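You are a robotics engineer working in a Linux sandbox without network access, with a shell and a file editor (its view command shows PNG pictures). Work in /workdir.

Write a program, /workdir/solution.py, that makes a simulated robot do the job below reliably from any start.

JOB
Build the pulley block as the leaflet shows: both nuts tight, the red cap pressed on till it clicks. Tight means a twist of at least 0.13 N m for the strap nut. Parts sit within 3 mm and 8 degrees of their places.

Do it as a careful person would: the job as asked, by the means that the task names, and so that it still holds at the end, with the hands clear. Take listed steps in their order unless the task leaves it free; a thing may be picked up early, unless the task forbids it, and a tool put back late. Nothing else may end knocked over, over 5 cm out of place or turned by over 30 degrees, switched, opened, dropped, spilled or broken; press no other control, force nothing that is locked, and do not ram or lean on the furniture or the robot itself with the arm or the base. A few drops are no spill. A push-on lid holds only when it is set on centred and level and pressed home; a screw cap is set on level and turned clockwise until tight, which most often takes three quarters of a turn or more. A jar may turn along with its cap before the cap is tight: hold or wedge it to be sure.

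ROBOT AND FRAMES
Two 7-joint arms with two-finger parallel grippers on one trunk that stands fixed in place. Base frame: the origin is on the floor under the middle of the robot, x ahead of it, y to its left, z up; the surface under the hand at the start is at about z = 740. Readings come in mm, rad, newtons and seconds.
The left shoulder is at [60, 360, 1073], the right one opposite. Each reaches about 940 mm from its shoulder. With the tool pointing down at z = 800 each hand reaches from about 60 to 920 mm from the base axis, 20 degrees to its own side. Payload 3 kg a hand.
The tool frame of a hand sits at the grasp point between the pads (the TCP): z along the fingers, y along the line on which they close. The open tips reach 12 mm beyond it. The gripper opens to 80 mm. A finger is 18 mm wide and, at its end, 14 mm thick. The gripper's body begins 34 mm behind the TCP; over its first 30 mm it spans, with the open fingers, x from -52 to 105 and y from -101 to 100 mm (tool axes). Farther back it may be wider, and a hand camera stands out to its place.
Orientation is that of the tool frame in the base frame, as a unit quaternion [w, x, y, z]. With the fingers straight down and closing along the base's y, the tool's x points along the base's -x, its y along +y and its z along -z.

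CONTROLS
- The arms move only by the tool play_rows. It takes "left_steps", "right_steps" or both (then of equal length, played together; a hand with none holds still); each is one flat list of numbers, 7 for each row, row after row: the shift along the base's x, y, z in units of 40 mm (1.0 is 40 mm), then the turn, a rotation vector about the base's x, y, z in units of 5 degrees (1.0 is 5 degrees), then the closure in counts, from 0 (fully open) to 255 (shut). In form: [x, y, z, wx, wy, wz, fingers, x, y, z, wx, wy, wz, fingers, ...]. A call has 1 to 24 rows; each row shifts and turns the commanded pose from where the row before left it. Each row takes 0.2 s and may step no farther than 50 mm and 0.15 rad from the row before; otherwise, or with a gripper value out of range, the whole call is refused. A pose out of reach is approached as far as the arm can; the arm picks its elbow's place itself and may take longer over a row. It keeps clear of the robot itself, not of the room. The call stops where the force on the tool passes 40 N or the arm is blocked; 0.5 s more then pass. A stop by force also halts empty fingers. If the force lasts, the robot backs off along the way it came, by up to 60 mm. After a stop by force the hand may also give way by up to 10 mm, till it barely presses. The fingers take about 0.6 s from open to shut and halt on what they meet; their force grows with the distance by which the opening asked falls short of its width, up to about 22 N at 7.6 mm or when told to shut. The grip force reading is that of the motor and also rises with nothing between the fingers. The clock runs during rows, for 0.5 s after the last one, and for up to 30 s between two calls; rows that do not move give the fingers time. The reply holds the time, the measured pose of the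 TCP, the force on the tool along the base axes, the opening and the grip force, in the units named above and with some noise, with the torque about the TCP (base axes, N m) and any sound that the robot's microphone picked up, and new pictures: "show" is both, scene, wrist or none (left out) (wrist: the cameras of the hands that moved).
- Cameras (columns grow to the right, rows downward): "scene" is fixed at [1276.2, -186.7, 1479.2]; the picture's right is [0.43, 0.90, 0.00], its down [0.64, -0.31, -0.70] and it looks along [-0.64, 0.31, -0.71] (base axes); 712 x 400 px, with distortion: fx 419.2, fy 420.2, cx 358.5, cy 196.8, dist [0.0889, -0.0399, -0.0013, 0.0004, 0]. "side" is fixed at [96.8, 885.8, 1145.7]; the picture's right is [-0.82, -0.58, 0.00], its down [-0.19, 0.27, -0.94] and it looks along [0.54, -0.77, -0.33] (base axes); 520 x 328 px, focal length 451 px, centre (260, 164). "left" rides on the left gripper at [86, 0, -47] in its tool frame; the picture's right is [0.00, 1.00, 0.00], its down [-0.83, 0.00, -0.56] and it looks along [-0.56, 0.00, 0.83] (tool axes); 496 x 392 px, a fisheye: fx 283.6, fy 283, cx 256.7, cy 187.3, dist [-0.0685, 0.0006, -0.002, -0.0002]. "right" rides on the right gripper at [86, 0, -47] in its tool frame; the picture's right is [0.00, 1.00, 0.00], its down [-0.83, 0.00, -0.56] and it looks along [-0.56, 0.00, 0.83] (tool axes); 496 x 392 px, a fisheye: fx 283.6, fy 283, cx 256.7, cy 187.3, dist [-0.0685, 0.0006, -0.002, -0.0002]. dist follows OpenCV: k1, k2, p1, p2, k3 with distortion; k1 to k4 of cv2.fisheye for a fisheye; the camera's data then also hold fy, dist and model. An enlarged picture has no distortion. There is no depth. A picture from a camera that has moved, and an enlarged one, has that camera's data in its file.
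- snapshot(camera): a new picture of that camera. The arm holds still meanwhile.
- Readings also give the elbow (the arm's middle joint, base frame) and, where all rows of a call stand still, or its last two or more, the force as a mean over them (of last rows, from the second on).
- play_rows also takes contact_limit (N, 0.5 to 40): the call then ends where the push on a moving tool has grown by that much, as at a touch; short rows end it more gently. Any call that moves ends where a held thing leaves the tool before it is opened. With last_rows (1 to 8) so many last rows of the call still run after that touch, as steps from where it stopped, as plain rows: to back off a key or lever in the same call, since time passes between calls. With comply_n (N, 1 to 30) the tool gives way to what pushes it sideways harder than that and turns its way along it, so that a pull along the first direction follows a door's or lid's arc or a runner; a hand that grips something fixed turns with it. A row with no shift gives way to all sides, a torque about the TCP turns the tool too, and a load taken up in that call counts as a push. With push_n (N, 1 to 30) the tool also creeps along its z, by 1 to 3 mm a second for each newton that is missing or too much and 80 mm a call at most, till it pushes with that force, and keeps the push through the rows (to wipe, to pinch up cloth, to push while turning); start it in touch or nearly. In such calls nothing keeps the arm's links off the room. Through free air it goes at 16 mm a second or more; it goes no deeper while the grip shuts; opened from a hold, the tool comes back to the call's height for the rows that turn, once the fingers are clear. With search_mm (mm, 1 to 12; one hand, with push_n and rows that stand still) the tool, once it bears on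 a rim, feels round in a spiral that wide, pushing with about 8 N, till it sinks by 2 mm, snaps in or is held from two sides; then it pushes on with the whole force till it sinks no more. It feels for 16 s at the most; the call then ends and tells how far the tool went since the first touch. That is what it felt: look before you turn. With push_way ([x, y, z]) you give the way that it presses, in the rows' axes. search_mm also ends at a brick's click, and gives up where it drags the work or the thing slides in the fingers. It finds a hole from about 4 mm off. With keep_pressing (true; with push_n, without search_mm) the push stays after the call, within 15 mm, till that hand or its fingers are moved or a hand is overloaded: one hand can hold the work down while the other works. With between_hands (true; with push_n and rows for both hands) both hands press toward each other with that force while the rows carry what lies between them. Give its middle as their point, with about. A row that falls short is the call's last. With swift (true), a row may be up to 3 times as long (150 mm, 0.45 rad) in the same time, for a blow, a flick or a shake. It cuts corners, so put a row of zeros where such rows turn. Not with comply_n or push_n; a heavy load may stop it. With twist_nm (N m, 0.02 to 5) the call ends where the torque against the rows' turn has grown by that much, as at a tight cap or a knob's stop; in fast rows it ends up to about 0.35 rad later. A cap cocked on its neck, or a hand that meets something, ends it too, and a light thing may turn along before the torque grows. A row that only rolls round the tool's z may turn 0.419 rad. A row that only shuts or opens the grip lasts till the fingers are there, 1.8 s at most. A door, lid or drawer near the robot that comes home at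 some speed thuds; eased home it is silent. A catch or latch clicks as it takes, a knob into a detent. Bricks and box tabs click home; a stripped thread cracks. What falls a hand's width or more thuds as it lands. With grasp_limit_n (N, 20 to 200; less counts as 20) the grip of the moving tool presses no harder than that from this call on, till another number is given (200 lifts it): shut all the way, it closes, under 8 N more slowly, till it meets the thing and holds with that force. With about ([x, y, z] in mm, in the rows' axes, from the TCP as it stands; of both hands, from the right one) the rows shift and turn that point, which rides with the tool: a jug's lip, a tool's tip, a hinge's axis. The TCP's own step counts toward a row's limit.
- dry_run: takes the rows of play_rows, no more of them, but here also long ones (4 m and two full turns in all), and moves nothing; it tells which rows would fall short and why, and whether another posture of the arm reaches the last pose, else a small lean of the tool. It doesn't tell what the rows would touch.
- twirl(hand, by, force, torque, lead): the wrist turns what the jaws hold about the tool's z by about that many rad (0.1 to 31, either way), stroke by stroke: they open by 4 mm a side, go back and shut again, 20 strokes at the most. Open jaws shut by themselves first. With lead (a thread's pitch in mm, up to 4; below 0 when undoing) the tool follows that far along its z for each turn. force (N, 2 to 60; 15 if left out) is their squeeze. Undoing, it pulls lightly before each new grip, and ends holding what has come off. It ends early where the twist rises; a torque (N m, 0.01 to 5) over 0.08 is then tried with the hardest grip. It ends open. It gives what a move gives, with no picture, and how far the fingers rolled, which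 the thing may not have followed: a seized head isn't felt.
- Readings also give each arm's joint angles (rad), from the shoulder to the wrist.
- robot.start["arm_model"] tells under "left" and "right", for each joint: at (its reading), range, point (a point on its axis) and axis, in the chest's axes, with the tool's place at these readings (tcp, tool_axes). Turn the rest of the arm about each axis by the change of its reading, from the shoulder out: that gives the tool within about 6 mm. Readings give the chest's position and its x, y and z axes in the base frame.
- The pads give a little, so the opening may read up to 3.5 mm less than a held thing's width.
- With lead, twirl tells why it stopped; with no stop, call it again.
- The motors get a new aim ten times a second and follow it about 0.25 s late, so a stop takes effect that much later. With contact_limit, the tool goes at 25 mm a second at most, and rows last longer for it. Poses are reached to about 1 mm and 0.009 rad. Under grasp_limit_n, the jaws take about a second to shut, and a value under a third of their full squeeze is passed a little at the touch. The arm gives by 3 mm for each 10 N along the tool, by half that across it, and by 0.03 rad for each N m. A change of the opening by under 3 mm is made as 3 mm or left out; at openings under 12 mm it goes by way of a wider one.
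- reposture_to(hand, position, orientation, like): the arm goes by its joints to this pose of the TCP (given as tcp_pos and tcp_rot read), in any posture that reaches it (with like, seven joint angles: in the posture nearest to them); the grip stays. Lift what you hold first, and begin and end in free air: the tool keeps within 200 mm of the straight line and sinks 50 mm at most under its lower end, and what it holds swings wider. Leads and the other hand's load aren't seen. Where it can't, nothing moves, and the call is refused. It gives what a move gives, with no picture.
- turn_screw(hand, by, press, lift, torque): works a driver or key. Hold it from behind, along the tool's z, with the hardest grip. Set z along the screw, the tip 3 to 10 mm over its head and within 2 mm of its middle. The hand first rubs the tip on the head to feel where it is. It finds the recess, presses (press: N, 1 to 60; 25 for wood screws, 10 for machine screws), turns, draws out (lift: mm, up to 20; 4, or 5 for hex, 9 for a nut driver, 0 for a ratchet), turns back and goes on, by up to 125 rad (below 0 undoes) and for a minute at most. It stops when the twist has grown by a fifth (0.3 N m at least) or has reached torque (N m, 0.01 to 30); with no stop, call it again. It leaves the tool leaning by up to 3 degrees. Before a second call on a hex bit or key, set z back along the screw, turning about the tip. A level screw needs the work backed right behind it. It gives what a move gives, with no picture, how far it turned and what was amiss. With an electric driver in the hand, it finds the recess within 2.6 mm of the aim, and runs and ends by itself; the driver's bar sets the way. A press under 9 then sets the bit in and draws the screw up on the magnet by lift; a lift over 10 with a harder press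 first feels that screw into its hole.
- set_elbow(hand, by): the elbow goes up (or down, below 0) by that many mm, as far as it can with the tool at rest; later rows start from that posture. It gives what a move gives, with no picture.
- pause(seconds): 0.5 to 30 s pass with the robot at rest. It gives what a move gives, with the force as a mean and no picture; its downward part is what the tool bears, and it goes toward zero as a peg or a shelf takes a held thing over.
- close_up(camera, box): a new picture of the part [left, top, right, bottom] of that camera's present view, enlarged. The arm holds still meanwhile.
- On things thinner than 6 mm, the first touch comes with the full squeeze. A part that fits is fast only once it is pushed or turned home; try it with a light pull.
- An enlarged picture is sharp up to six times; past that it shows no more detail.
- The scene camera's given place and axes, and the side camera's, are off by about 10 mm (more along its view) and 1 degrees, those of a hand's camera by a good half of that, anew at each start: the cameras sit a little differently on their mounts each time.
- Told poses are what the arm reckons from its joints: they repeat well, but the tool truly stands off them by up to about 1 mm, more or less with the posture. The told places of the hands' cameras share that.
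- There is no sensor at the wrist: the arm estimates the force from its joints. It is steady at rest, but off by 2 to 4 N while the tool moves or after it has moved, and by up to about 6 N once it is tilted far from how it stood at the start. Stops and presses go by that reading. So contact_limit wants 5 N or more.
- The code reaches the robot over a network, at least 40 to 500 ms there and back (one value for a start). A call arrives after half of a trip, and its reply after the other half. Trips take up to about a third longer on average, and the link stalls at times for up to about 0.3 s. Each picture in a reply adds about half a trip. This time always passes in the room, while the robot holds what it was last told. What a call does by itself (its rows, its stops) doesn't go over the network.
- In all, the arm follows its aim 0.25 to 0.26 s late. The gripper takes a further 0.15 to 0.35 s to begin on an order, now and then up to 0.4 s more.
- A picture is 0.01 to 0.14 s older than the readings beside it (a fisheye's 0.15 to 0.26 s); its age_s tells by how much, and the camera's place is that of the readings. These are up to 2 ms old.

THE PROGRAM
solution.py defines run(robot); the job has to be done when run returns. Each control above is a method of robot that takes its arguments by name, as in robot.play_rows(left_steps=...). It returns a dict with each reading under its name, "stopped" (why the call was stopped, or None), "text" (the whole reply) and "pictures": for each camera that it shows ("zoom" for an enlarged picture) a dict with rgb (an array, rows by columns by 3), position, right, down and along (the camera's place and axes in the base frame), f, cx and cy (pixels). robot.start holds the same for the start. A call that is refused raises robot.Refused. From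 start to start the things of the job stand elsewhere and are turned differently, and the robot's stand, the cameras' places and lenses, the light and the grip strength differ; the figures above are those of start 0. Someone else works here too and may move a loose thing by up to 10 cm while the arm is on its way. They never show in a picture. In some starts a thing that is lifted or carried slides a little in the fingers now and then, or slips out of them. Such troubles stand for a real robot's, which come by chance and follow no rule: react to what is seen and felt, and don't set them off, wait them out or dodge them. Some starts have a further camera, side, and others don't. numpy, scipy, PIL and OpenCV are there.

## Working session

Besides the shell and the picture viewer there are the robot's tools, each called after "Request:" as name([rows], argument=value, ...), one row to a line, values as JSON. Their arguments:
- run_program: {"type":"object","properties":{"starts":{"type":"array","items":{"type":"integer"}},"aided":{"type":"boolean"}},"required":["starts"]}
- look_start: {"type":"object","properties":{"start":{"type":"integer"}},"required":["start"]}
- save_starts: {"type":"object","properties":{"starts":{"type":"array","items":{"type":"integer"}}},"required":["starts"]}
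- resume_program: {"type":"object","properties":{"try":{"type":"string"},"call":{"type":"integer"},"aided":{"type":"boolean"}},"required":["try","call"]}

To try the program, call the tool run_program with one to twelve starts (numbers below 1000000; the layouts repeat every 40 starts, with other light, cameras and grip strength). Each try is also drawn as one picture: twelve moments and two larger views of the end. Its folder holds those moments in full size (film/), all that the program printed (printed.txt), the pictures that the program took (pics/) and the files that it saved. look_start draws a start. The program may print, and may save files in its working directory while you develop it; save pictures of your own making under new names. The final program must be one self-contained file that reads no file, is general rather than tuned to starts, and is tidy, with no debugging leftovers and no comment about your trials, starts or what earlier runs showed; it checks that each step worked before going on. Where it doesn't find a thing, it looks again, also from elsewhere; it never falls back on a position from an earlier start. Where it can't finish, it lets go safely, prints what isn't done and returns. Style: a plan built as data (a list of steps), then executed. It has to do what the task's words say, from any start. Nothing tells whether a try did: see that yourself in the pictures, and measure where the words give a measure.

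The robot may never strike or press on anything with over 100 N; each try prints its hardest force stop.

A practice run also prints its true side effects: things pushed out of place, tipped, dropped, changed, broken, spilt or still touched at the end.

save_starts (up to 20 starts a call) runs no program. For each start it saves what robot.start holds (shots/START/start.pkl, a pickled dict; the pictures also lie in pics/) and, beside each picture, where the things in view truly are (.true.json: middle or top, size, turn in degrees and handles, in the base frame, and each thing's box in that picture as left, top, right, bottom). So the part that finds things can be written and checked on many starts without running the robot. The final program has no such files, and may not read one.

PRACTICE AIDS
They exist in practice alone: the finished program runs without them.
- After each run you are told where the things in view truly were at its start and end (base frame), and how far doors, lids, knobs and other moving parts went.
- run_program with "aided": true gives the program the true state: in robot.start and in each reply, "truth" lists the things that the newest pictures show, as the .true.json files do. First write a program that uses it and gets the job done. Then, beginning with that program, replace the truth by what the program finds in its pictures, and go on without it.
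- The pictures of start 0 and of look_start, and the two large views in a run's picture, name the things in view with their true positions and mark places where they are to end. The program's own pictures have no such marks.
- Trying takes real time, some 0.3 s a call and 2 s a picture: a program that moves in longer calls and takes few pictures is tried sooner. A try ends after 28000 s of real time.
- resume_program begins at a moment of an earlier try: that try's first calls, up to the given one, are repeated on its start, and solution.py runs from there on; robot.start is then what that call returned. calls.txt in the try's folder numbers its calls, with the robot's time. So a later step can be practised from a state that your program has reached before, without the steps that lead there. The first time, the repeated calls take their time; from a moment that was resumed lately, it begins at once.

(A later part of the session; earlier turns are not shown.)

```bash
cd /workdir && cat src/e_arm.py src/f_bench.py src/h_terrain.py
```

```text
# ---------------------------------------------------------------- the arms

OPENING = 80.0
FOLDED, EASY, REACH = 245.0, 700.0, 718.0  # from the shoulder to the wrist
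CAMERA = pose((85, 0, -48), np.array([[0, 1, 0], [-0.827, 0, -0.562], [-0.562, 0, 0.827]]).T)
# Boxes in the tool frame as ranges of x, |y| and z; those of a finger count y from its pad.
FINGER = np.array([[-9, 9, 0, 14.5, -5.5, 12], [-9.5, 9.5, 4, 20, -14, -5.5], [-10.5, 10.5, 9, 26, -34, -14]])
BODY = np.array([[-20, 20, -101, 101, -50, -34], [-24, 24, -101, 101, -75, -50], [-32, 32, -101, 101, -108, -75],
                 [-52, -20, -17, 17, -82, -44], [75, 112, -14, 14, -85, -46], [20, 90, -6, 6, -100, -66],
                 [-55, 90, -55, 55, -160, -108]])


def hand_gap(points, width):
    """The distance from points in the tool frame to the hand."""
    boxes = np.vstack([FINGER + np.array([0, 0, 1, 1, 0, 0]) * width / 2, BODY])
    p = np.stack([points[..., 0], np.abs(points[..., 1]), points[..., 2]], -1)[..., None, :]
    out = np.maximum(boxes[:, 0::2] - p, p - boxes[:, 1::2])
    return (np.linalg.norm(np.maximum(out, 0), axis=-1) + np.minimum(out.max(-1), 0)).min(-1)


class Link:
    """The robot and its latest readings."""

    def __init__(self, robot):
        self.robot, self.readings, self.sounds = robot, dict(robot.start), []

    def call(self, control, **arguments):
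        reply = getattr(self.robot, control)(**arguments)
        self.readings.update(reply)
        self.sounds += [reply["heard"]] if reply.get("heard") else []
        return reply


class Arm:
    """One arm. Rows add up on the commanded pose, which is kept in aim."""

    def __init__(self, link, side):
        self.link, self.side = link, side
        self.sign = 1 if side == "left" else -1
        chest = np.array(link.readings["chest position"], float)
        self.shoulder = chest + link.robot.start["arm_model"][side]["point"][0] @ np.array(link.readings["chest axes"])
        self.lens = link.robot.start["pictures"][side]
        self.home = pose((540, 520 * self.sign, 1020), hand_turn())
        self.aim, self.opening, self.mount = self.tool, OPENING, np.eye(4)
        self.load = None  # the part that it holds, posed in the tool frame

    def reading(self, name):
        return np.array(self.link.readings[f"{self.side}_{name}"], float)

    @property
    def tool(self):
        return pose(self.reading("tcp_pos"), Rotation.from_quat(np.roll(self.reading("tcp_rot"), -1)).as_matrix())

    @property
    def width(self):
        return float(self.reading("width"))

    def joints(self, T):
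        """Where the last two joints stand for a pose, or for a stack of poses."""
        along = T[..., :3, 2]
        last = T[..., :3, 3] - 207 * along
        back = self.shoulder - last
        return last, last + 88 * unit(back - along * (back * along).sum(-1, keepdims=True))

    def stretch(self, T):
        return np.linalg.norm(self.joints(T)[1] - self.shoulder, axis=-1)

    def winding(self, T):
        """How far the last joint is turned from the middle of its range."""
        return wrap(heading(np.einsum("...ji,...j->...i", T[..., :3, :3], self.shoulder - T[..., :3, 3])) + 45 * self.sign)

    def reaches(self, T):
        stretch, level = self.stretch(T), np.abs(T[..., 2, 1]) < 0.37
        return (FOLDED < stretch) & (stretch < REACH) & (np.abs(self.winding(T)) < 162) & (lean(T) < 50) & level

    def nearest(self, T, least, most):
        """T, drawn toward the shoulder or away from it till the stretch lies between least and most."""
        for _ in range(150):
            stretch = self.stretch(T)
            if least <= stretch <= most:
                break
            T = shifted(T, np.copysign(2, stretch - least) * unit((self.shoulder - T[:3, 3]) * [1, 1, 0]))
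        return T

    def at(self, T):
        return np.linalg.norm((self.tool - T)[:3, 3]) < 4 and turn_between(self.tool, T) < 2.3

    @property
    def wound(self):
        """Whether the upper arm has turned round about itself, or the elbow has gone beyond straight."""
        joints = self.reading("joint angles")
        return abs(joints[0]) + abs(joints[2]) > 3.4 or joints[3] < 0.44

    def unwind(self):
        like = [float(angle) for angle in self.link.robot.start[f"{self.side}_joint angles"]]
        with contextlib.suppress(self.link.robot.Refused):
            self.link.call("reposture_to", hand=self.side, position=self.reading("tcp_pos").tolist(),
                           orientation=self.reading("tcp_rot").tolist(), like=like)
        self.aim = self.tool

    def wrist(self, T):
        """The tool's lean as a rotation vector, and its yaw counted the way round that the last joint allows."""
        tip = swing(-UP, T[:3, 2])
        near = heading(T[:3, 3] - self.shoulder) - 45 * self.sign + self.winding(T)
        return rotvec(tip), near + wrap(heading(-tip.T @ T[:3, 0]) - near)

    def between(self, start, end, stride, turn=7.5):
        """Poses from start to end, in steps of at most stride mm and turn degrees."""
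        (lean_a, yaw_a), (lean_b, yaw_b) = self.wrist(start), self.wrist(end)
        shift = end[:3, 3] - start[:3, 3]
        degrees = np.hypot(np.degrees(np.linalg.norm(lean_b - lean_a)), yaw_b - yaw_a)
        count = int(np.ceil(max(np.linalg.norm(shift) / stride, degrees / turn, 1e-6)))
        return [pose(start[:3, 3] + share * shift, Rotation.from_rotvec(lean_a + share * (lean_b - lean_a)).as_matrix()
                     @ hand_turn(yaw_a + share * (yaw_b - yaw_a))) for share in np.arange(1, count + 1) / count]

    def steps(self, start, poses):
        closure = round(255 * (1 - self.opening / OPENING))
        rows = [[*(b[:3, 3] - a[:3, 3]) / 40, *np.degrees(rotvec(b[:3, :3] @ a[:3, :3].T)) / 5, closure]
                for a, b in zip([start, *poses], poses)]
        return {f"{self.side}_steps": [float(number) for row in rows for number in row]}

    def play(self, poses, **options):
        """Plays these poses as rows, and ends early at a stop."""
        for first in range(0, len(poses), 24):
            some = poses[first:first + 24]
            reply = self.link.call("play_rows", **self.steps(self.aim, some), **options)
            self.aim = some[-1]
            if reply["stopped"] or "out of reach" in reply["text"]:
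                self.aim = self.tool
                break
        return reply

    def settle(self, share=0.4):
        """In free air the tool rests round the commanded pose, so its readings correct the aim kept here."""
        error = offset_from(self.aim, self.tool)
        self.aim = self.tool if np.linalg.norm(error[:3]) > 4 else twisted(self.aim, share * error)

    def follow(self, poses, **options):
        """Goes through these poses and comes to rest; returns why it was stopped, if it was."""
        most = np.clip(max(self.stretch(self.aim), self.stretch(poses[-1])), EASY, REACH) + 1.5
        stopped = self.play([self.nearest(T, FOLDED - 3, most) for T in [*poses, poses[-1]]], **options)["stopped"]
        if not options:
            self.settle()
        return stopped

    def move(self, target, stride=25.0, **options):
        return self.follow(self.between(self.aim, target, stride), **options)

    def grip(self, opening, **options):
        self.opening = float(np.clip(opening, 0, OPENING))
        return self.play([self.aim], **options)

    def trim(self, target):
        """Corrects what the tool stands off a pose."""
        for _ in range(3):
            if np.linalg.norm((self.tool - target)[:2, 3]) > 0.35:
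                self.move(target)

    def held(self, tool=None):
        return Part(self.load.name, (self.tool if tool is None else tool) @ self.load.pose)

    def hider(self, solids):
        return occluder(solids, self.tool, self.width)

    def camera(self, tool):
        wide = View(self.lens)
        wide.pose = tool @ CAMERA @ self.mount
        return wide

    def sees(self, tool, shape, T, screens):
        """The share of a shape's edges that the camera would see, with the tool at this pose."""
        wide = self.camera(tool)
        points, pixels, _ = model_edges(wide, shape, T)
        screens = screens + ([(self.load.shape, tool @ self.load.pose)] if self.load else [])
        return (wide.inside(pixels[::3], 25) & ~occluder(screens, tool, self.width)(wide.eye, points[::3])).mean()

    def look(self, point, radius):
        """An enlarged view of the ball with this radius round point."""
        wide = self.camera(self.tool)
        across = swing(UP, point - wide.eye)[:, :2].T
        turns = np.linspace(0, 2 * np.pi, 12)
        pixels = wide.project(point + radius * np.c_[np.cos(turns), np.sin(turns)] @ across)
        low = np.clip(pixels.min(0), 0, wide.size - 30)
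        box = [*low, *np.clip(pixels.max(0), low + 25, wide.size - 1)]
        reply = self.link.call("close_up", camera=self.side, box=[int(round(edge)) for edge in box])
        return View(reply["pictures"]["zoom"], self.mount)


# ---------------------------------------------------------------- the bench

KNOWN = np.array([[-240.0, -560.0], [300.0, 580.0]])  # the part of the table that is searched, in the mat's frame


@dataclass(eq=False)
class Part:
    name: str
    pose: np.ndarray
    score: float = 1.0  # how surely it was recognised
    evidence: float = 0.0
    threaded: bool = False  # it is on a pin
    weighed: bool = False  # it may stay where it is till its turn
    failures: int = 0

    @property
    def kind(self):
        return KINDS[self.name]

    @property
    def shape(self):
        return self.kind.shape

    @property
    def middle(self):
        return carry(self.pose, self.shape.middle)

    @property
    def tilt(self):
        return angle(UP, self.pose[:3, 2])

    def turned(self, R):
        return replace(self, pose=pose(self.middle - R @ self.shape.middle, R))

    def plain(self):
        """The same part with its frame turned, as far as its symmetry allows, to z up and y level."""
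        R = self.pose[:3, :3]
        if self.kind.flips and R[2, 2] < 0:
            R = R @ about((1, 0, 0), 180)
        if self.kind.round:
            tilt = angle(UP, R[:, 2])
            R = about(UP, heading(R[:, 2]) if 3 < tilt < 177 else 0) @ about((0, 1, 0), tilt)
        return self.turned(R)

    def squared(self):
        """A plain round part, stood on its end or laid on its side, whichever is nearer."""
        return self.turned(about(UP, heading(self.pose[:3, 1]) - 90) @ about((0, 1, 0), 90 * round(self.tilt / 90)))


class Bench:
    """What is known of the things on the table."""

    def __init__(self, mat):
        self.mat, self.jig, self.base = mat, mat @ QUARTER, mat @ QUARTER
        self.loose, self.built = [], []
        self.shunned = []  # poses of the tool at which something went wrong
        self.gone = []  # parts that a close look did not bear out

    def missing(self):
        wanted = Counter(step.name for step in PLAN[len(self.built):])
        return wanted - Counter(part.name for part in self.loose)

    def named(self, name):
        return [part for part in self.loose if part.name == name]

    def stack(self, steps):
        placed = [(KINDS[step.name].shape, self.base @ step.place) for step in steps]
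        return [(JIG, self.jig), (FOOT, self.base), (PINS, self.base), *placed]

    def scattered(self, *without):
        return [(part.shape, part.pose) for part in self.loose if part not in without]

    def solids(self, *without):
        """All things but these parts and the parts of these steps."""
        return self.stack(step for step in self.built if step not in without) + self.scattered(*without)

    def around(self, point, radius, *without):
        """The solids near enough to hide some of the ball with this radius round point."""
        near = [(shape, T) for shape, T in self.solids(*without)
                if np.linalg.norm((carry(T, shape.middle) - point)[:2]) < shape.radius + radius + 1.2 * shape.high[2]]
        return near + [(MAT, self.mat)] * int(self.floor(point) < MAT_TOP)

    def taken(self, point):
        return any(shape.gap(carry(inverse(T), point)) < 4 for shape, T in self.scattered())

    def hulls(self, solids):
        """Convex bunches of points for the rests and these solids."""
        rests = [carry(self.mat, list(itertools.product((x - a, x + a), (y - b, y + b), (0, height))))
                 for x, y, a, b, height in RESTS]
        return rests + [carry(T, hull) for shape, T in solids for hull in shape.hulls]

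    def floor(self, points):
        """The height of the mat or the table under these points."""
        beside = (np.abs(carry(inverse(self.mat), points)[..., :2]) > MAT_HALF).any(-1)
        return MAT_TOP - MAT_THICKNESS * beside

    def support(self, points):
        """The same, but for points over the block the height of the plate or sheave under them."""
        heights = self.floor(points)
        for shape, T in self.stack(self.built):
            if shape in (JIG, FOOT, CHEEK, SHEAVE, STRAP):
                local = carry(inverse(T), points)
                over = (shape.pieces[0][0].gap(local) < -2.5) & (local[..., 2] > shape.high[2] - 3)
                heights = np.where(over, np.maximum(heights, T[2, 3] + shape.high[2]), heights)
        return heights

    def on_block(self, part):
        return (self.support(carry(part.pose, part.shape.skin)) > MAT_TOP).any()

    def fitted(self):
        return [Part(step.name, self.base @ step.place) for step in self.built]


def occluder(solids, tool=None, width=0.0):
    """A test for the points that these solids, or a hand at the pose tool, hide from an eye."""
    steps = np.r_[0.3, 1, 2, 3.5, 5:130:2.5][:, None]

    def hidden(eye, points):
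        rays = points[:, None] + unit(eye - points)[:, None] * steps
        hit = np.zeros(rays.shape[:2], bool)
        for shape, T in solids:
            local = carry(inverse(T), rays)
            near = ((local > shape.low) & (local < shape.high)).all(-1)
            if near.any():
                hit[near] |= shape.gap(local[near]) < -0.1
        if tool is not None:
            local = carry(inverse(tool), rays)
            near = (np.abs(local[..., 0]) < 25) & (local[..., 2] < 14)
            hit[near] |= hand_gap(local[near], width) < 1
        return hit.any(1)

    return hidden


# ---------------------------------------------------------------- keeping clear


def surface(boxes, spacing):
    """Points on the open faces of boxes in the tool frame, but for those that face the wrist."""
    points = []
    for box in boxes:
        axes = [np.linspace(low, high, int(np.ceil((high - low) / spacing)) + 1) for low, high in box.reshape(3, 2)]
        grid = np.stack(np.meshgrid(*axes), -1).reshape(-1, 3)
        points.append(grid[(grid[:, :2] == box[0:4:2]).any(1) | (grid == box[1::2]).any(1)])
    ahead = np.vstack(points)[:, None] + [0, 0, 0.5]
    covered = ((ahead > boxes[:, 0::2]) & (ahead < boxes[:, 1::2])).all(2).any(1)
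    return np.vstack(points)[~covered].astype(np.float32)


BODY_POINTS = np.vstack([surface(BODY[:-1], 8.1), surface(BODY[-1:], 19)])


@functools.lru_cache(64)
def finger_points(narrow, wide):
    """Points on what the fingers sweep between two openings."""
    one = surface(FINGER + np.array([0, 0, narrow, wide, 0, 0]) / 2, 4.6)
    return np.vstack([one, one * np.float32([1, -1, 1])])


class Terrain:
    """A height map of the bench in the mat's frame, grown by a margin for the fingers, the hand and the wrist."""
    CELL, CORNER, SIZE = 1.5, (-330, -600), (480, 820)
    MARGINS = {"fingers": (1.5, 1), "near fingers": (4.5, 0), "hand": (3, 3), "near hand": (9, 7), "wrist": (55, 50)}

    def __init__(self, bench, solids, target=None, margin=(0, 0)):
        """The target is no obstacle to the fingers."""
        self.to_cells = np.diag([1 / self.CELL] * 2 + [1, 1]) @ inverse(bench.mat @ pose([*self.CORNER, -MAT_TOP]))
        y, x = (self.CORNER[k] + self.CELL * np.ogrid[:self.SIZE[1], :self.SIZE[0]][1 - k] for k in (1, 0))
        table = MAT_TOP - MAT_THICKNESS
        ground = np.where((np.abs(x) < MAT_HALF[0]) & (np.abs(y) < MAT_HALF[1]), MAT_TOP, table)
        slope = np.clip((x - LEAFLET[0, 3]) / LEAFLET[0, 2], 0, LEAFLET_SIZE[1]) * LEAFLET[2, 2]
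        ground = np.maximum(ground, table + slope * (np.abs(y) < LEAFLET_SIZE[0] + 3)).astype(np.float32)
        bare = self.raised(ground, bench.hulls(solids))
        whole = self.raised(bare, [carry(target.pose, hull) for hull in target.shape.hulls]) if target else bare
        self.maps = {}
        for level, (aside, above) in self.MARGINS.items():
            kernel = np.ones([2 * round((aside + margin[0]) / self.CELL) + 1] * 2, np.uint8)
            self.maps[level] = cv2.dilate(bare if "fingers" in level else whole, kernel) + above + margin[1]

    def raised(self, heights, hulls):
        tops = np.zeros_like(heights)
        for hull in sorted(hulls, key=lambda hull: hull[:, 2].max()):
            outline = cv2.convexHull(np.round(carry(self.to_cells, hull)[:, :2]).astype(np.int32))
            cv2.fillConvexPoly(tops, outline, float(hull[:, 2].max()))
        return np.maximum(heights, tops)

    def rise(self, level, points, poses=np.eye(4)[None]):
        """How far points, carried by each of a stack of poses, have to rise to be clear; below zero if they are."""
        if not len(poses):
            return np.zeros(0)
        rows, points = np.float32(self.to_cells @ poses), np.float32(np.c_[points, np.ones(len(points))].T)
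        x, y, z = (rows[:, k] @ points for k in range(3))
        return (cv2.remap(self.maps[level], x, y, cv2.INTER_NEAREST, borderMode=cv2.BORDER_REPLICATE) - z).max(1)

    def lift(self, arm, poses, narrow, wide, near=""):
        """The same for the arm, its fingers moving between two openings."""
        last, wrist = arm.joints(poses)
        links = [last] + [wrist + share * (arm.shoulder - wrist) for share in (0, 0.12, 0.24)]
        return np.max([self.rise(near + "fingers", finger_points(narrow, wide), poses),
                       self.rise(near + "hand", BODY_POINTS, poses),
                       *(self.rise("wrist", [[0, 0, 0]], shifted(poses, link - poses[:, :3, 3])) for link in links)], 0)
```

```bash
cd /workdir && cat src/i_planning.py src/j_scout.py
```

```text
# ---------------------------------------------------------------- planning a move

PAD_DEPTH = 7.0  # how far beyond the TCP the pads hold a part
RELAY_COST = 20.0


@dataclass
class Move:
    """An arm takes a part at pick and lets it go at put, from where it comes to rest at goal."""
    arm: Arm
    part: Part
    grip: Grip
    pick: np.ndarray
    frame: np.ndarray  # the part's pose, turned within its symmetry so that it is carried onto goal
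    put: np.ndarray
    goal: np.ndarray
    cost: float
    final: bool = True

    def outcome(self):
        """The part as it lies after it has been put down on the mat."""
        part = Part(self.part.name, self.goal).plain()
        if part.kind.round:
            part = part.squared()
            part.pose[2, 3] += MAT_TOP - carry(part.pose, part.shape.skin)[:, 2].min()
        return part


@functools.cache
def grasps(kind, grip):
    """The tool's poses in a part's frame for one of its grips, and their costs."""
    yaws, pitches = ((0,), range(-180, 180, 6)) if kind.round and grip.frame[2, 2] > 0.9 else ((0, 180), range(-48, 49, 6))
    rolls = range(-9, 10, 3) if kind.flat else (0,)
    tools, costs = [], []
    for yaw, pitch, roll, off in itertools.product(yaws, pitches, rolls, (0, -3, 3, -6, 6)):
        R = hand_turn(yaw, pitch, roll)
        tool = grip.frame @ pose(R @ [-off, 0, -PAD_DEPTH], R)
        if len(kind.shape.pieces) > 1:
            skin = carry(inverse(tool), kind.shape.skin)
            if hand_gap(skin, grip.width).min() < -0.8 or hand_gap(skin, grip.opening).min() < 2:
                continue
        tools.append(tool)
        costs.append(grip.cost + abs(roll) + abs(off) / 2)
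    return np.reshape(tools, (-1, 4, 4)), np.array(costs)


def purchase(grip, held):
    """For each pose of the part in the tool, how well the pad that has less of the band holds it; 1 is enough."""
    lines = np.array([(0, y, z) for y in (-0.5, 0.5) for z in np.linspace(-0.5, 0.5, 30)]) * [0, grip.width, grip.band]
    points = carry_all(held @ grip.frame, lines)
    on_pad = (np.abs(points[..., 0]) < 8.5) & (np.abs(points[..., 2] - 3.25) < 8.75)
    return on_pad.reshape(-1, 2, 30).mean(2).min(1) * max(grip.band / 10, 1)


def alike(kind, T):
    """The poses in which a part looks as it does at T."""
    yaws = range(0, 360, 15 if kind.round else 180 if kind.flat else 360)
    return np.array([T @ pose(turn=about(UP, yaw)) @ side for yaw in yaws for side in kind.sides])


def resting(kind, spot, rest):
    """Poses in which a part may be let go at a spot of the mat so as to lie at the tilt rest, and their costs."""
    goals, costs = [], []
    tips = range(-21, 22, 7) if kind.round else (0,)
    for yaw, tip, sign in itertools.product(range(0, 360, 30 if rest else 15), tips, (1, -1) if rest else (1,)):
        R = about(UP, yaw) @ about((0, 1, 0), sign * rest + tip)
        T = pose([*(spot - R @ kind.shape.middle)[:2], MAT_TOP - (kind.shape.skin @ R[2]).min()], R)
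        goals += [T @ side for side in kind.sides]
        costs += [(tip * kind.shape.radius / (65 if rest else 130)) ** 2] * len(kind.sides)
    return np.array(goals), np.array(costs)


def cheapest(moves):
    return min(filter(None, moves), key=lambda move: move.cost, default=None)


def least_cost(picks):
    return min((costs.min() for *_, costs in picks), default=np.inf)


class Planner:
    """Finds the next move of a part toward the place of a step: straight there, or by way of a spot on the mat."""

    def __init__(self, arms, bench, part, step, taken=None):
        """With taken, the part is in a hand already."""
        self.arms, self.bench, self.part, self.step = arms, bench, part, step
        self.solids = bench.stack(PLAN[:PLAN.index(step)]) + bench.scattered(part)
        self.terrain = Terrain(bench, self.solids)
        self.taken = taken or self.picks(part, bench.solids(part, step))

    def strain(self, arm, poses):
        """The cost of the arm's posture; poses like those at which something went wrong cost more."""
        cost = (lean(poses) / 14) ** 2 + 12 * np.abs(poses[:, 2, 1]) + (arm.winding(poses) / 70) ** 2
        cost += (np.maximum(arm.stretch(poses) - EASY, 0) / 7) ** 2
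        for T in self.bench.shunned:
            cost += 6 * ((turn_between(poses, T) < 29) & (np.linalg.norm(poses[:, :3, 3] - T[:3, 3], axis=1) < 30))
        return cost

    def picks(self, part, solids):
        """The best way to take each grasp that can be had, as rows of arm, grip, tool poses, frames and costs."""
        kind, terrain, taken, least = part.kind, Terrain(self.bench, solids, part), [], np.inf
        turned = part.pose @ np.array([pose(turn=about(UP, yaw)) for yaw in range(0, 360, 15 if kind.round else 360)])
        grips = [grip for grip in kind.grips if not (part.threaded and grip.aside)]
        for grip, arm in itertools.product(sorted(grips, key=lambda grip: grip.cost), self.arms):
            if grip.cost > least + 3:
                break
            tools, costs = grasps(kind, grip)
            frames = turned @ pose(grip.aside * grip.frame[:3, 1])
            every = frames[:, None] @ tools
            turn, grasp = np.nonzero(arm.reaches(every))
            poses, frames = every[turn, grasp], frames[turn]
            poses = shifted(poses, np.maximum(terrain.lift(arm, poses, grip.width, grip.opening), 0)[:, None] * UP)
            share = purchase(grip, np.linalg.inv(poses) @ frames)
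            poses, frames, grasp, share = (column[share > 0.35] for column in (poses, frames, grasp, share))
            if len(poses):
                tight = terrain.lift(arm, poses, grip.width, grip.opening, "near ") > 0.5
                costs = costs[grasp] + self.strain(arm, poses) + 5 * tight + 45 * np.maximum(1 - share, 0) ** 2
                order = np.argsort(costs)
                best = order[np.unique(grasp[order], return_index=True)[1]]
                taken.append((arm, grip, poses[best], frames[best], costs[best]))
                least = min(least, costs.min())
        return taken

    def moves(self, part, taken, goals, goal_costs, fall, most_lean=50, most_turn=180):
        """The moves from these picks to these goals, the best first.

        The part falls where the hand cannot follow it down: fall gives the greatest height and the cost of each mm.
        A hand that may hardly lean is also kept over the part's middle.
        """
        found = []
        for arm, grip, poses, frames, costs in taken:
            puts = goals[:, None] @ (np.linalg.inv(frames) @ poses)
            turns = turn_between(puts, poses) * (most_turn < 180)
            centred = (np.linalg.norm(puts[..., :2, 3] - goals[:, None, :2, 3], axis=-1) < 2) | (most_lean > 5)
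            goal, pick = np.nonzero(arm.reaches(puts) & (lean(puts) < most_lean) & (turns < most_turn) & centred)
            puts = puts[goal, pick]
            costs = costs[pick] + goal_costs[goal] + self.strain(arm, puts) + turns[goal, pick] / 6
            some = np.argsort(costs)[:800]
            drops = np.maximum(self.terrain.lift(arm, puts[some], grip.width + 5, grip.width + 9), 0)
            found += [Move(arm, part, grip, poses[pick[k]], frames[pick[k]], shifted(puts[k], drop * UP), goals[goal[k]],
                           costs[k] + fall[1] * drop) for k, drop in zip(some, drops) if drop <= fall[0]]
        return sorted(found, key=lambda move: move.cost)

    def direct(self, part=None, near=False):
        """The best move straight to the pin, of the part as it lies or as it would lie; near if it is at the pin."""
        taken = self.picks(part, self.solids) if part else self.taken
        part, step = part or self.part, self.step
        goals = alike(part.kind, self.bench.base @ step.place)
        fall = max(PIN_TOP - 25 - step.seat, 4) + 4 * near, 0.1 if part.kind.round or part.kind.flat else 0.4
        most_lean = ((37, 45) if step.action == "thread" else (2, 4.5))[near]
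        return cheapest(self.moves(part, taken, goals, np.zeros(len(goals)), fall, most_lean, 55 if near else 180))

    def free(self, points, poses):
        """Whether the mat is bare under the points, carried by each of the poses."""
        flattened = pose((MAT_TOP + 7.5) * UP, np.diag([1, 1, 0])) @ poses
        on_mat = (self.bench.floor(carry_all(poses, points)) == MAT_TOP).all(1)
        return on_mat & (self.terrain.rise("near hand", points, flattened) < 0)

    def spots(self):
        """Free places on the mat, those first that both arms reach well."""
        grid = self.bench.mat @ np.array([pose((x, y, 0)) for x in range(-135, 136, 15) for y in range(-315, 316, 15)])
        room = min(self.part.shape.high[1] + 10, 30) * np.linspace(-1, 1, 9)
        disc = np.array([(x, y, 0) for x in room for y in room if np.hypot(x, y) <= room[-1]])
        grid = grid[self.free(disc, grid)]
        crowded, grid = ~self.free(1.6 * disc, grid), grid[:, :3, 3]
        far = np.max([np.linalg.norm((grid - arm.shoulder)[:, :2], axis=1) for arm in self.arms], 0)
        costs = np.maximum(far, 720) + 60 * crowded + np.linalg.norm(grid - self.part.middle, axis=1) / 10
        spots = []
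        for point in grid[np.argsort(costs)]:
            if all(np.linalg.norm(point - other) > 45 for other in spots):
                spots.append(point)
        return spots[:16]

    def relay(self):
        """The best move to a free spot: one from which the part goes straight on, or else one that lays it better."""
        part, shape, found = self.part, self.part.shape, []
        inner = np.vstack([shape.middle + share * (shape.skin - shape.middle) for share in (1, 0.75, 0.5, 0.25)])
        rests = [0] + [rest for rest in (90, 180) if rest in part.kind.rests and rest < part.tilt + 55]
        for rest, spot in itertools.product(rests, self.spots() if self.taken else []):
            if len(found) >= 4 or found and rest:
                break
            goals, costs = resting(part.kind, spot, rest)
            free = self.free(inner, goals)
            options = self.moves(part, self.taken, goals[free], costs[free], fall=(10 if part.kind.flat else 3, 1))
            axis = 2 if rest else 0
            turns = rest or not part.kind.round
            ways = {turns and round(heading(move.goal[:3, axis]) / 45): move for move in options[::-1]}
            for move in sorted(ways.values(), key=lambda move: move.cost)[:8 if rest else 4]:
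                move.cost, move.final = move.cost + RELAY_COST + self.onward(move.outcome()), False
                found += [move] if np.isfinite(move.cost) else []
        return cheapest(found)

    def onward(self, part):
        """The cost of going on with a part that would lie like this; each further move turns it a quarter upright."""
        if part.tilt < 45:
            return getattr(self.direct(part), "cost", np.inf)
        found, quarters = [np.inf], round(part.tilt / 90)
        for _, _, poses, frames, costs in self.picks(part, self.solids):
            over = -(poses[:, :3, 2] * frames[:, :3, 2]).sum(1)
            turnable = (np.abs(over) if part.kind.flips else over) > (0.6 if quarters == 1 else -0.8)
            found += list(costs[turnable] + quarters * RELAY_COST)
        return min(found)

    def tap(self):
        """An arm, and the pose in which its shut fingertips have pressed the high side of the part level; or None."""
        part, found = self.part.plain(), []
        top, hull = carry(part.pose, part.shape.high[2] * UP), part.shape.hulls[0]
        rim = carry(part.pose, hull[hull[:, 2] == hull[:, 2].max()][::2])
        tools = np.array([pose(turn=hand_turn(yaw, pitch)) @ pose((x, y, -12)) for yaw, pitch, x, y
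                          in itertools.product(range(0, 360, 15), range(-36, 37, 12), (-4, 4), (-8, 0, 8))])
        for arm, spot in itertools.product(self.arms, rim[rim[:, 2] > (top[2] + rim[:, 2].max()) / 2 - 0.5]):
            poses = shifted(tools, [*spot[:2], top[2] - 2])
            poses = poses[arm.reaches(poses)]
            poses = poses[self.terrain.lift(arm, poses, 0, 0) < 0]
            tight = self.terrain.lift(arm, poses, 0, 0, "near ") > 0
            found += [(cost, arm, T) for cost, T in zip(self.strain(arm, poses) + 5 * tight - 4 * spot[2], poses)]
        return min(found, key=lambda item: item[0])[1:] if found else None

    def shoves(self):
        """The ways to push the part along, the short ones first: an arm, a pose with one open finger behind it, a shift."""
        part, shape = self.part, self.part.shape
        terrain, skin = Terrain(self.bench, self.bench.solids(part), part), carry(part.pose, shape.skin) - part.middle
        core = carry(part.pose, shape.middle + (shape.skin - shape.middle) * (1 - [4, 4, 0] / (shape.high - shape.middle)))
        tools = np.array([pose((skin[:, 2].min() + abs(pitch) / 6.5) * UP, hand_turn(yaw, pitch)) @ pose((0, y, -12))
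                          for yaw, pitch, y in itertools.product(range(0, 360, 15), range(-36, 37, 12), (-47, 47))])
        for length, turn, aside, arm in itertools.product((30, 50, 70, 100), range(0, 360, 30), (0, -5, 5), self.arms):
            way, across, _ = about(UP, heading(part.pose[:3, 1]) + turn).T
            shifts = np.arange(length, -1, -10)[:, None] * way
            if max(terrain.rise("fingers", core + shift) for shift in shifts) > 3:
                continue
            behind = (skin[np.abs(skin @ across - aside) < 11] @ way).min() - 15
            poses = shifted(tools, part.middle + behind * way + aside * across)
            rises = np.where(arm.reaches(poses) & arm.reaches(shifted(poses, shifts[0])), 0, np.inf)
            for shift in shifts:
                left = np.isfinite(rises)
                rises[left] = np.maximum(rises[left], terrain.lift(arm, shifted(poses[left], shift), OPENING, OPENING))
                rises[rises > np.ptp(skin[:, 2]) - 2] = np.inf
            best = np.argmin(rises + self.strain(arm, poses))
            if np.isfinite(rises[best]):
                yield arm, shifted(poses[best], rises[best] * UP), shifts[0]

    def shove(self):
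        """The one of them that leaves the part easiest to take and nearest to an end of the block; or None."""
        @functools.cache
        def cost(*shift):
            moved = replace(self.part, pose=shifted(self.part.pose, shift - 10 * unit(shift)))
            along = carry(inverse(self.bench.base), moved.middle)[0]
            return min(least_cost(self.picks(moved, self.solids)), 60) + (np.linalg.norm(shift) - 2 * min(abs(along), 90)) / 4

        return min(self.shoves(), key=lambda shove: cost(*shove[2]), default=None)

    def threatened(self):
        """Whether the growing block will make the part much harder to take than it is now."""
        return least_cost(self.picks(self.part, self.bench.stack(PLAN[:PLAN.index(self.step)]))) > least_cost(self.taken) + 15


def next_move(arms, bench, parts, step):
    planners = [Planner(arms, bench, part, step) for part in parts]
    best = cheapest(planner.direct() for planner in planners)
    for planner in planners:
        if not best or best.final and best.cost > RELAY_COST + 12:
            best = cheapest([best, planner.relay()])
    return best


# ---------------------------------------------------------------- getting about and looking

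SIGHT = about((0, -1, 0), 24) @ UP  # the way, in the tool frame, in which a hand camera sees clear of its fingers
ROUND_THE_BASE = [(0, 0), (-50, 0), (-70, 30), (0, 30), (70, 30), (50, 0)]
TILES = [(x, y, 0) for k, y in enumerate(range(-420, 451, 145)) for x in (-130, 15, 160)[::(-1) ** k]]
WIDE, CLOSE = (18, 28), (3, 4)  # margins aside and above
TOUCH = 7.0  # N


class Trouble(Exception):
    """Something keeps the job from going on."""


class Lost(Trouble):
    """A part is not where it should be; it was last at place."""

    def __init__(self, part):
        super().__init__(f"the {part.name} is not to be seen")
        self.place = part.middle


def stance(point, yaw, pitch, distance):
    R = hand_turn(yaw, pitch)
    return pose(point - R @ (CAMERA[:3, 3] + distance * SIGHT), R)


class Scout:
    """Moves the hands over the bench and finds things with their cameras."""

    def __init__(self, robot):
        self.link = Link(robot)
        self.arms = [Arm(self.link, side) for side in ("left", "right")]
        self.bench, self.busy = None, list(self.arms)

    def clearance(self, arm, poses, margin):
        """How far each pose has to rise for the arm, and what it holds, to be clear."""
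        terrain = Terrain(self.bench, self.bench.solids(), margin=margin)
        rise = terrain.lift(arm, poses, round(arm.width), round(arm.width))
        if arm.load:
            rise = np.maximum(rise, terrain.rise("fingers", carry(arm.load.pose, arm.load.shape.skin), poses))
        return rise

    def cleared(self, arm, poses):
        poses = np.array([arm.nearest(T, FOLDED + 60, EASY) for T in poses])
        return shifted(poses, np.maximum(self.clearance(arm, poses, (10, 14)), 0)[:, None] * UP)

    def check_hold(self, arm, stopped=None):
        if arm.load and (arm.width < 8 or "left the tool" in (stopped or "")):
            part, arm.load = arm.held(), None
            raise Lost(part)

    def way(self, arm, target, margin):
        """Rows that go up, across and down, no higher than the things on the way ask for."""
        path = np.array([arm.aim, *arm.between(arm.aim, target, 9 if arm.load else 14, 2.5)])
        level = path[:, 2, 3] + self.clearance(arm, path, margin)
        level[[0, -1]] = np.maximum(level, path[:, 2, 3])[[0, -1]]
        count = np.arange(len(path))
        level = (level - 8 * np.maximum(np.abs(count[:, None] - count) - 1, 0)).max(1)
        level = np.minimum(np.maximum.accumulate(level), np.maximum.accumulate(level[::-1])[::-1])
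        path[:, 2, 3] = level
        up = arm.between(arm.aim, path[0], 20) if level[0] > arm.aim[2, 3] + 1 else []
        down = [path[-1], *arm.between(path[-1], target, 14)] if level[-1] > target[2, 3] + 1 else []
        return [*up, *path[:-1:3], path[-1], *down]

    def route(self, arm, target, margin=WIDE):
        """Goes to a pose clear of the things on the bench, after a knock by feel; False if it does not get there."""
        care = {}
        for _ in range(3):
            stopped = arm.follow(self.way(arm, target, margin), **care)
            self.check_hold(arm, stopped)
            if stopped:
                care = {"contact_limit": 2 * TOUCH}
                self.check_hold(arm, arm.move(shifted(arm.aim, 40 * UP), **care))
            elif arm.wound:
                self.check_hold(arm, arm.follow(self.way(arm, arm.home, WIDE)))
                self.check_hold(arm, arm.move(shifted(arm.aim, (arm.home - arm.aim)[2, 3] * UP)))
                arm.unwind()
            else:
                break
            margin = WIDE
        return arm.at(target)

    def park(self, but=None):
        for arm in self.busy:
            if arm is not but and not any(self.route(arm, arm.home) for _ in range(2)):
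                raise Trouble(f"the {arm.side} arm does not get out of the way")
        self.busy = [but] if but else []

    def travel(self, arm, target):
        self.park(but=arm)
        return self.route(arm, target)

    def nearer(self, point):
        return min(self.arms, key=lambda arm: np.linalg.norm(point - arm.shoulder))

    def view(self, arm, tool, point, radius):
        self.travel(arm, self.cleared(arm, [tool])[0])
        return arm.look(point, radius)

    def vantage(self, arm, tools, shape, T, screens, enough):
        """Goes to the first of these poses from which enough of a shape is seen, or else to the best."""
        shares = []
        for tool in (tools := self.cleared(arm, tools)):
            shares.append(arm.sees(tool, shape, T, screens) - (abs(arm.winding(tool)) > 160))
            if shares[-1] > enough:
                break
        self.travel(arm, tools[np.argmax(shares)])

    def watch(self, arm, part, screens, first=(), turn=0, radius=None):
        """A close view of a part, if possible from the poses first; turn asks for one from another side."""
        facing = heading(part.middle - arm.shoulder) + turn
        others = [stance(part.middle, facing + yaw, pitch, 150) for pitch in (0, -24) for yaw in (0, -45, 45, -90, 90)]
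        self.vantage(arm, [*first, *others], part.shape, part.pose, screens, 0.78)
        return arm.look(part.middle, radius or part.shape.radius + 14)

    def locate_mat(self):
        views = [View(self.link.robot.start["pictures"][arm.side]) for arm in self.arms]
        for pitch in (15, 30, None):
            mat, fill = find_mat(views)
            if fill > 0.35:
                self.bench = Bench(mat)
                return
            for arm in self.arms if pitch else ():
                arm.move(pose((500, 220 * arm.sign, 1060), hand_turn(0, pitch)))
                views.append(View(self.link.call("snapshot", camera=arm.side)["pictures"][arm.side]))
        raise Trouble("the mat is not to be seen")

    def calibrate(self, arm):
        """Finds the base, and how the arm's camera sits on its mount; returns the views that it took."""
        for distance, radius, reach in ((170, 92, 26), (220, 125, 50)):
            point = carry(self.bench.base, 45 * UP)
            facing = heading(point - arm.shoulder)
            views = [self.view(arm, stance(point, facing + yaw, pitch, distance), point, radius)
                     for yaw, pitch in ROUND_THE_BASE]
            fit = fit_mount(views, STAND, self.bench.base, reach)
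            for view in views:
                view.forget()
            if fit.support > 0.42:
                arm.mount = fit.mount
                self.bench = Bench(levelled(fit.pose @ inverse(QUARTER), MAT_TOP))
                return views
        raise Trouble("the base is not to be seen in its jig")

    def survey(self, points, yaw, views=()):
        """Looks at the table round these points, then more closely at what it cannot make out."""
        bench, views = self.bench, list(views)
        for arm in sorted(self.arms, key=lambda arm: arm not in self.busy):
            views += [self.view(arm, stance(point, yaw, 10, 230), point, 98) for point in points if self.nearer(point) is arm]
        for place in recognise(views, bench)[:8]:
            if bench.missing() and not bench.taken(place):
                blob = Part("nut", pose(place - NUT.middle))
                recognise([self.watch(self.nearer(place), blob, bench.around(place, 15), turn=yaw, radius=55)], bench, close=True)

    def take_bearings(self):
        self.locate_mat()
        views = [view for arm in self.arms for view in self.calibrate(arm)[::3]]
        self.survey(carry(self.bench.mat, TILES), 0, views)

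    def lacks_parts(self):
        """Whether a part is missing, once the doubtful ones have been looked at closely."""
        for part in [part for part in self.bench.loose if part.score < CERTAIN]:
            with contextlib.suppress(Lost):
                self.examine(self.nearer(part.middle), part)
        return bool(self.bench.missing())

    def search_block(self, turn):
        point = carry(self.bench.base, (PLAN[len(self.bench.built)].seat + 7) * UP)
        arm = self.nearer(point)
        view = self.view(arm, stance(point, heading(point - arm.shoulder) + turn, -24, 170), point, 85)
        recognise_on_block(view, self.bench)

    def search_near(self, place):
        """Looks for a part that was lost at this place, on the table and on the block by turns."""
        place = np.array([*place[:2], MAT_TOP])
        square = list(itertools.product((-70, 70), (-70, 70), (0,)))
        for offsets, yaw, turn in (([(0, 0, 0)], 0, 0), (square, 0, 70), ([(0, 0, 0)], 70, -70)):
            if np.linalg.norm(place - self.bench.base[:3, 3]) < 150 and self.lacks_parts():
                self.search_block(turn)
            if self.lacks_parts():
                self.survey(place + offsets, yaw)

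    def search_for(self, name):
        for yaw in (65, -65, 0):
            if not self.bench.named(name):
                self.survey(carry(self.bench.mat, TILES), yaw)

    def examine(self, arm, part, first=()):
        """Corrects the pose of a loose part by a close look, and by looks from other sides if that leaves doubt."""
        bench, spread, found = self.bench, [2, 2, 2.5, 3, 3, 5], []
        screens = bench.around(part.middle, part.shape.radius, part)
        for turn in (0, 70, -70):
            view = self.watch(arm, part, screens, () if turn else first, turn)
            seen = match(view, part.name, [part.pose], 5, spread, arm.hider(screens))
            if seen.score < 0.68 or max(part.tilt, seen.tilt) > 5:
                guesses = resting_poses(part.kind, part.middle, float(bench.support(part.middle)), leaning=True)
                seen = best_founded([seen, match(view, part.name, guesses, 12, spread, arm.hider(screens), tries=4)])
            found.append(grounded(view, seen, bench, 3))
            if not 0.25 < surest(found).score < 0.6:
                break
        if surest(found).score < 0.45:
            bench.loose.remove(part)
            bench.gone.append(part)
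            raise Lost(part)
        part.pose, part.score = surest(found).pose, 1.0

    def still_there(self, arm, part):
        view = arm.look(part.middle, part.shape.radius + 8)
        hidden = arm.hider(self.bench.around(part.middle, part.shape.radius, part))
        return align(view, part.shape, [part.pose], 2.5, [1, 1, 1.5, 2, 2, 2], hidden).support > 0.3
```

```bash
cd /workdir && cat dev/sol_full.py dev/sol_notwirl.py dev/resume.py dev/tracer.py dev/ed.py; ls runs | tail -30; nproc; uptime
```

```text
import sys; sys.path[:0]=['/workdir','/workdir/dev']
from tracer import run
import sys; sys.path[:0]=['/workdir','/workdir/dev']
from tracer import run, no_twirl
no_twirl()
import tracer, pickle, kit, os
from tracer import log, f
from dv import *
def builder(robot,run,step=None):
    s=int(run.split('start')[1]); path=f'/workdir/shots/{s}/start.pkl'
    old=pickle.load(open(path if os.path.exists(path) else '/workdir/shots/0/start.pkl','rb'))
    for k in('arm_model','pictures'): robot.start[k]=old[k]
    b=Builder(robot)
    for side in('left','right'): b.link.robot.start[side+'_joint angles']=old[side+'_joint angles']
    R=records(run); st=[r for r in R if r['ctx']=='state' and r['built']==step]
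    if st:
        r=st[0]; b.bench=Bench(r['mat']); b.bench.base=r['base']; b.bench.built=PLAN[:step]; b.bench.loose=[Part(n,p,weighed=w) for n,p,w in r['parts']]
        for a,m in zip(b.arms,r['mounts']): a.mount=m
    else: b.bench=bench_rec(run)
    for a in b.arms: a.opening=a.width
    return b
"""Dev wrapper: logs what the kit does."""
import kit, pickle, sys, time, traceback, numpy as np, cv2, resource
from kit import *
from dv import draw, sheet
from plan1 import desc, text
NAMES={id(k.shape):n for n,k in KINDS.items()}|{id(getattr(kit,n)):n for n in('PINS','TIPS','FOOT','JIG','MAT','STAND','PLATES')}
LOG=open('trace.txt','w'); REC=open('fits.pkl','wb'); S=dict(link=None,calls=0,pics=0,ims=[],ctx='',b=None,step='')
def log(*a):
    t=S['link'].readings.get('time_s',0) if S['link'] else 0
    print('%4d %6.1f'%(S['calls'],t),*a,file=LOG,flush=True)
def f(v,n=1): return '['+' '.join('%.*f'%(n,x) for x in np.ravel(v))+']'
def wrap_(owner,name,after=None,before=None,ctx=None):
    real=getattr(owner,name)
    def w(*a,**k):
        old=S['ctx']
        if ctx: S['ctx']=ctx
        pre=before(*a,**k) if before else None
        try: r=real(*a,**k)
        except Lost as e:
            if ctx or name=='check_hold': log('LOST in',name,f(e.place,0))
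            raise
        finally: S['ctx']=old
        if after: after(r,pre,*a,**k)
        return r
    setattr(owner,name,w)
real_call=Link.call
def call(self,control,**a):
    S['link']=self; r=real_call(self,control,**a); S['calls']+=1
    if control=='close_up': S['pics']+=1; r['pictures']['zoom']['n']=S['pics']
    side=a.get('hand') or ('left' if 'left_steps' in a else 'right' if 'right_steps' in a else None)
    opts={k:v for k,v in a.items() if not k.endswith('steps') and k!='hand'}
    if side and (opts or r.get('stopped') or r.get('heard') or 'out of reach' in r['text'] or S['ctx']=='press'):
        log('   ',control,side[0],opts,'tcp',f(r[side+'_tcp_pos']),'F',f(r[side+'_force']),'w',r[side+'_width'],'STOP:'+r['stopped'][:150] if r.get('stopped') else '','HEARD:%s'%r['heard'] if r.get('heard') else '','rolled %s'%r['fingers rolled'] if 'fingers rolled' in r else '','OUT OF REACH' if 'out of reach' in r['text'] else '')
    if side and 'out of reach' in r['text'] and control!='reposture_to': i=r['text'].find('out of reach'); log('      ',r['text'][i+45:].split('\n')[0][:140])
    if side and (np.abs(np.array(r[side+'_joint angles'])[[0,2]]).sum()>3.4 or r[side+'_joint angles'][3]<0.6 or 'out of reach' in r['text']): log('       JOINTS',side,f(r[side+'_joint angles'],2),f(r[side+'_tcp_pos'],0))
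    return r
Link.call=call
real_view=View.__init__
def vinit(self,p,*a): real_view(self,p,*a); self.n=p.get('n')
View.__init__=vinit
real_occ=kit.occluder
def occ(solids,tool=None,width=0.0):
    h=real_occ(solids,tool,width); h.args=([(NAMES[id(s)],T) for s,T in solids],tool,width); return h
kit.occluder=occ
def vdict(v): return {k:x for k,x in v.__dict__.items() if k not in('rgb','slopes','layers')}
def a_align(r,_,view,shape,guesses,reach,spread,hidden=None,tries=1):
    if S['ctx'] in('','survey'): return
    n=NAMES[id(shape)]; g=guesses[0]
    pickle.dump(dict(ctx=S['ctx'],step=S['step'],view=vdict(view),shape=n,guesses=guesses,reach=reach,spread=spread,hidden=hidden and hidden.args,pose=r.pose,support=r.support),REC); REC.flush()
    log('     fit',S['ctx'],n,'pic',view.n,'sup %.2f'%r.support,'d',f(carry(r.pose,shape.middle)-carry(g,shape.middle)),'rot',f(np.degrees(rotvec(r.pose[:3,:3]@g[:3,:3].T))))
    S['ims'].append(cv2.imencode('.jpg',draw(view,shape,r.pose,hidden,size=200,text='%s %s\n%d %.2f'%(S['ctx'],n,view.n,r.support),crop=n!='PINS'))[1])
wrap_(kit,'align',a_align)
def a_ident(r,_,view,point,bench,close): pickle.dump(dict(ctx='identify',view=vdict(view),point=point,score=r.score,shape=r.name,pose=r.pose,mat=bench.mat),REC); log('     seen',r.name,'%.2f'%r.score,f(r.middle,0),'tilt %.0f'%r.tilt,'pic',view.n)
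wrap_(kit,'identify',a_ident)
wrap_(kit,'fit_mount',lambda r,_,*a:log('mount sup %.2f'%r.support,f(r.pose[:3,3]),'%.1f'%heading(r.pose[:3,0]),f(r.mount[:3,3])))
B=Builder
wrap_(B,'survey',lambda r,_,s,*a,**k:log('survey done; missing',dict(s.bench.missing()),'cpu %.0f'%time.process_time()),ctx='survey')
wrap_(B,'take_bearings',lambda r,_,s:pickle.dump(dict(ctx='bench',mat=s.bench.mat,parts=[(p.name,p.pose) for p in s.bench.loose]),REC))
wrap_(B,'examine',ctx='examine'); wrap_(B,'measure_load',ctx='load'); wrap_(B,'measure_pins',lambda r,_,s,a:log('     base',f(s.bench.base[:3,3]),'%.1f'%heading(s.bench.base[:3,0])),ctx='pins'); wrap_(B,'measure_plates',lambda r,_,s,a:log('  PLATES',f((s.bench.base-s.bench.jig)[:3,3]),'%.1f'%(heading(s.bench.base[:3,0])-heading(s.bench.jig[:3,0]))),ctx='plates'); wrap_(B,'shove',lambda r,_,s,p:log('  SHOVE',p.part.name,r,f(p.part.middle))); wrap_(B,'check_hold'); wrap_(B,'press',ctx='press')
def a_insp(r,_,s,arm,step,*a,**k):
    off=inverse(s.bench.base@step.place)@r.pose; log('  SEAT',step.name,f(off[:3,3]),'tilt %.1f yaw %.1f'%(r.tilt,heading(off[:3,0])))
wrap_(B,'inspect',a_insp,ctx='inspect')
wrap_(Arm,'grip',lambda r,_,a,o,**k:None if o else log('     shut to %.1f'%a.width))
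wrap_(B,'take',lambda r,_,s,m:log('  take',text(m)+' w %.1f g %.0f'%(m.arm.width,m.arm.reading('grip_force')),'' if r else 'FAILED'))
wrap_(B,'search_block',lambda r,_,s,*a:log('block searched; missing',dict(s.bench.missing()),'cpu %.0f'%time.process_time(),[(p.name,f(p.middle,0),'%.2f t%.0f'%(p.score,p.tilt)) for p in s.bench.loose if s.bench.on_block(p)]),ctx='survey')
wrap_(B,'choose',lambda r,_,s,*a:None if r else log('  NO MOVE'))
wrap_(B,'still_there',lambda r,_,*a:None if r else log('  NOT THERE'),ctx='there')
wrap_(B,'lead_home',before=lambda s,part,step:log('  LEAD HOME',step.name))
wrap_(B,'set_aside',before=lambda s,m,step:log('  SET ASIDE',step.name))
wrap_(B,'square_up',before=lambda s:log('STEP square real %.0f'%(time.time()-T0)))
T0=time.time()
def no_twirl():
    real=B.sits
    B.screw=lambda s,arm:s.thread(arm)
    B.sits=lambda s,part,step:step.name=='nut' or real(s,part,step)
wrap_(B,'bring',lambda r,_,s,m,step:log('  bring',r,'bottom %.1f'%(m.arm.held().pose[2,3]-s.bench.base[2,3]),'lat',f((m.arm.held().pose-s.bench.base@step.place)[:2,3])))
def b_step(s,step): pickle.dump(dict(ctx='state',call=S['calls'],built=len(s.bench.built),mat=s.bench.mat,base=s.bench.base,parts=[(p.name,p.pose,p.weighed) for p in s.bench.loose],mounts=[a.mount for a in s.arms]),REC); REC.flush(); S['step']='%d %s'%(PLAN.index(step),step.name); log('STEP',S['step'],'cpu %.0f real %.0f'%(time.process_time(),time.time()-T0))
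wrap_(B,'carry_out',before=b_step)
def run(robot):
    t=time.time()
    try: kit.run(robot)
    except Exception: print(traceback.format_exc()[-1500:])
    finally:
        print('at',S['step'],'calls',S['calls'],'pics',S['pics'],'cpu %.0f real %.0f MB %d'%(time.process_time(),time.time()-t,resource.getrusage(0).ru_maxrss/1024))
        for k in range(0,len(S['ims']),48): sheet([cv2.imdecode(i,1) for i in S['ims'][k:k+48]],8,'fits%d.jpg'%(k//48))
def sub(p,old,new,count=1):
    p='/workdir/src/'+p if '/' not in p else p
    s=open(p).read(); assert s.count(old)>=1,(p,old); open(p,'w').write(s.replace(old,new,count))
def between(p,a,b,new):
    """replace from marker a up to (not including) marker b"""
    p='/workdir/src/'+p if '/' not in p else p
    s=open(p).read(); i=s.index(a); j=s.index(b,i+1) if b else len(s); open(p,'w').write(s[:i]+new+s[j:])
027_start9
028_start12
029_start32
030_start40
030_start43
030_start46
030_start47
030_start50
030_start53
030_start54
030_start55
030_start56
030_start76
031_start50
032_start50
033_start50
034_start50
035_start50
036_start57
036_start58
036_start59
036_start60
036_start61
036_start63
036_start64
036_start65
036_start67
036_start68
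036_start69
036_start70
2
 09:22:24 up  3:49,  0 users,  load average: 0.00, 0.03, 0.06
```

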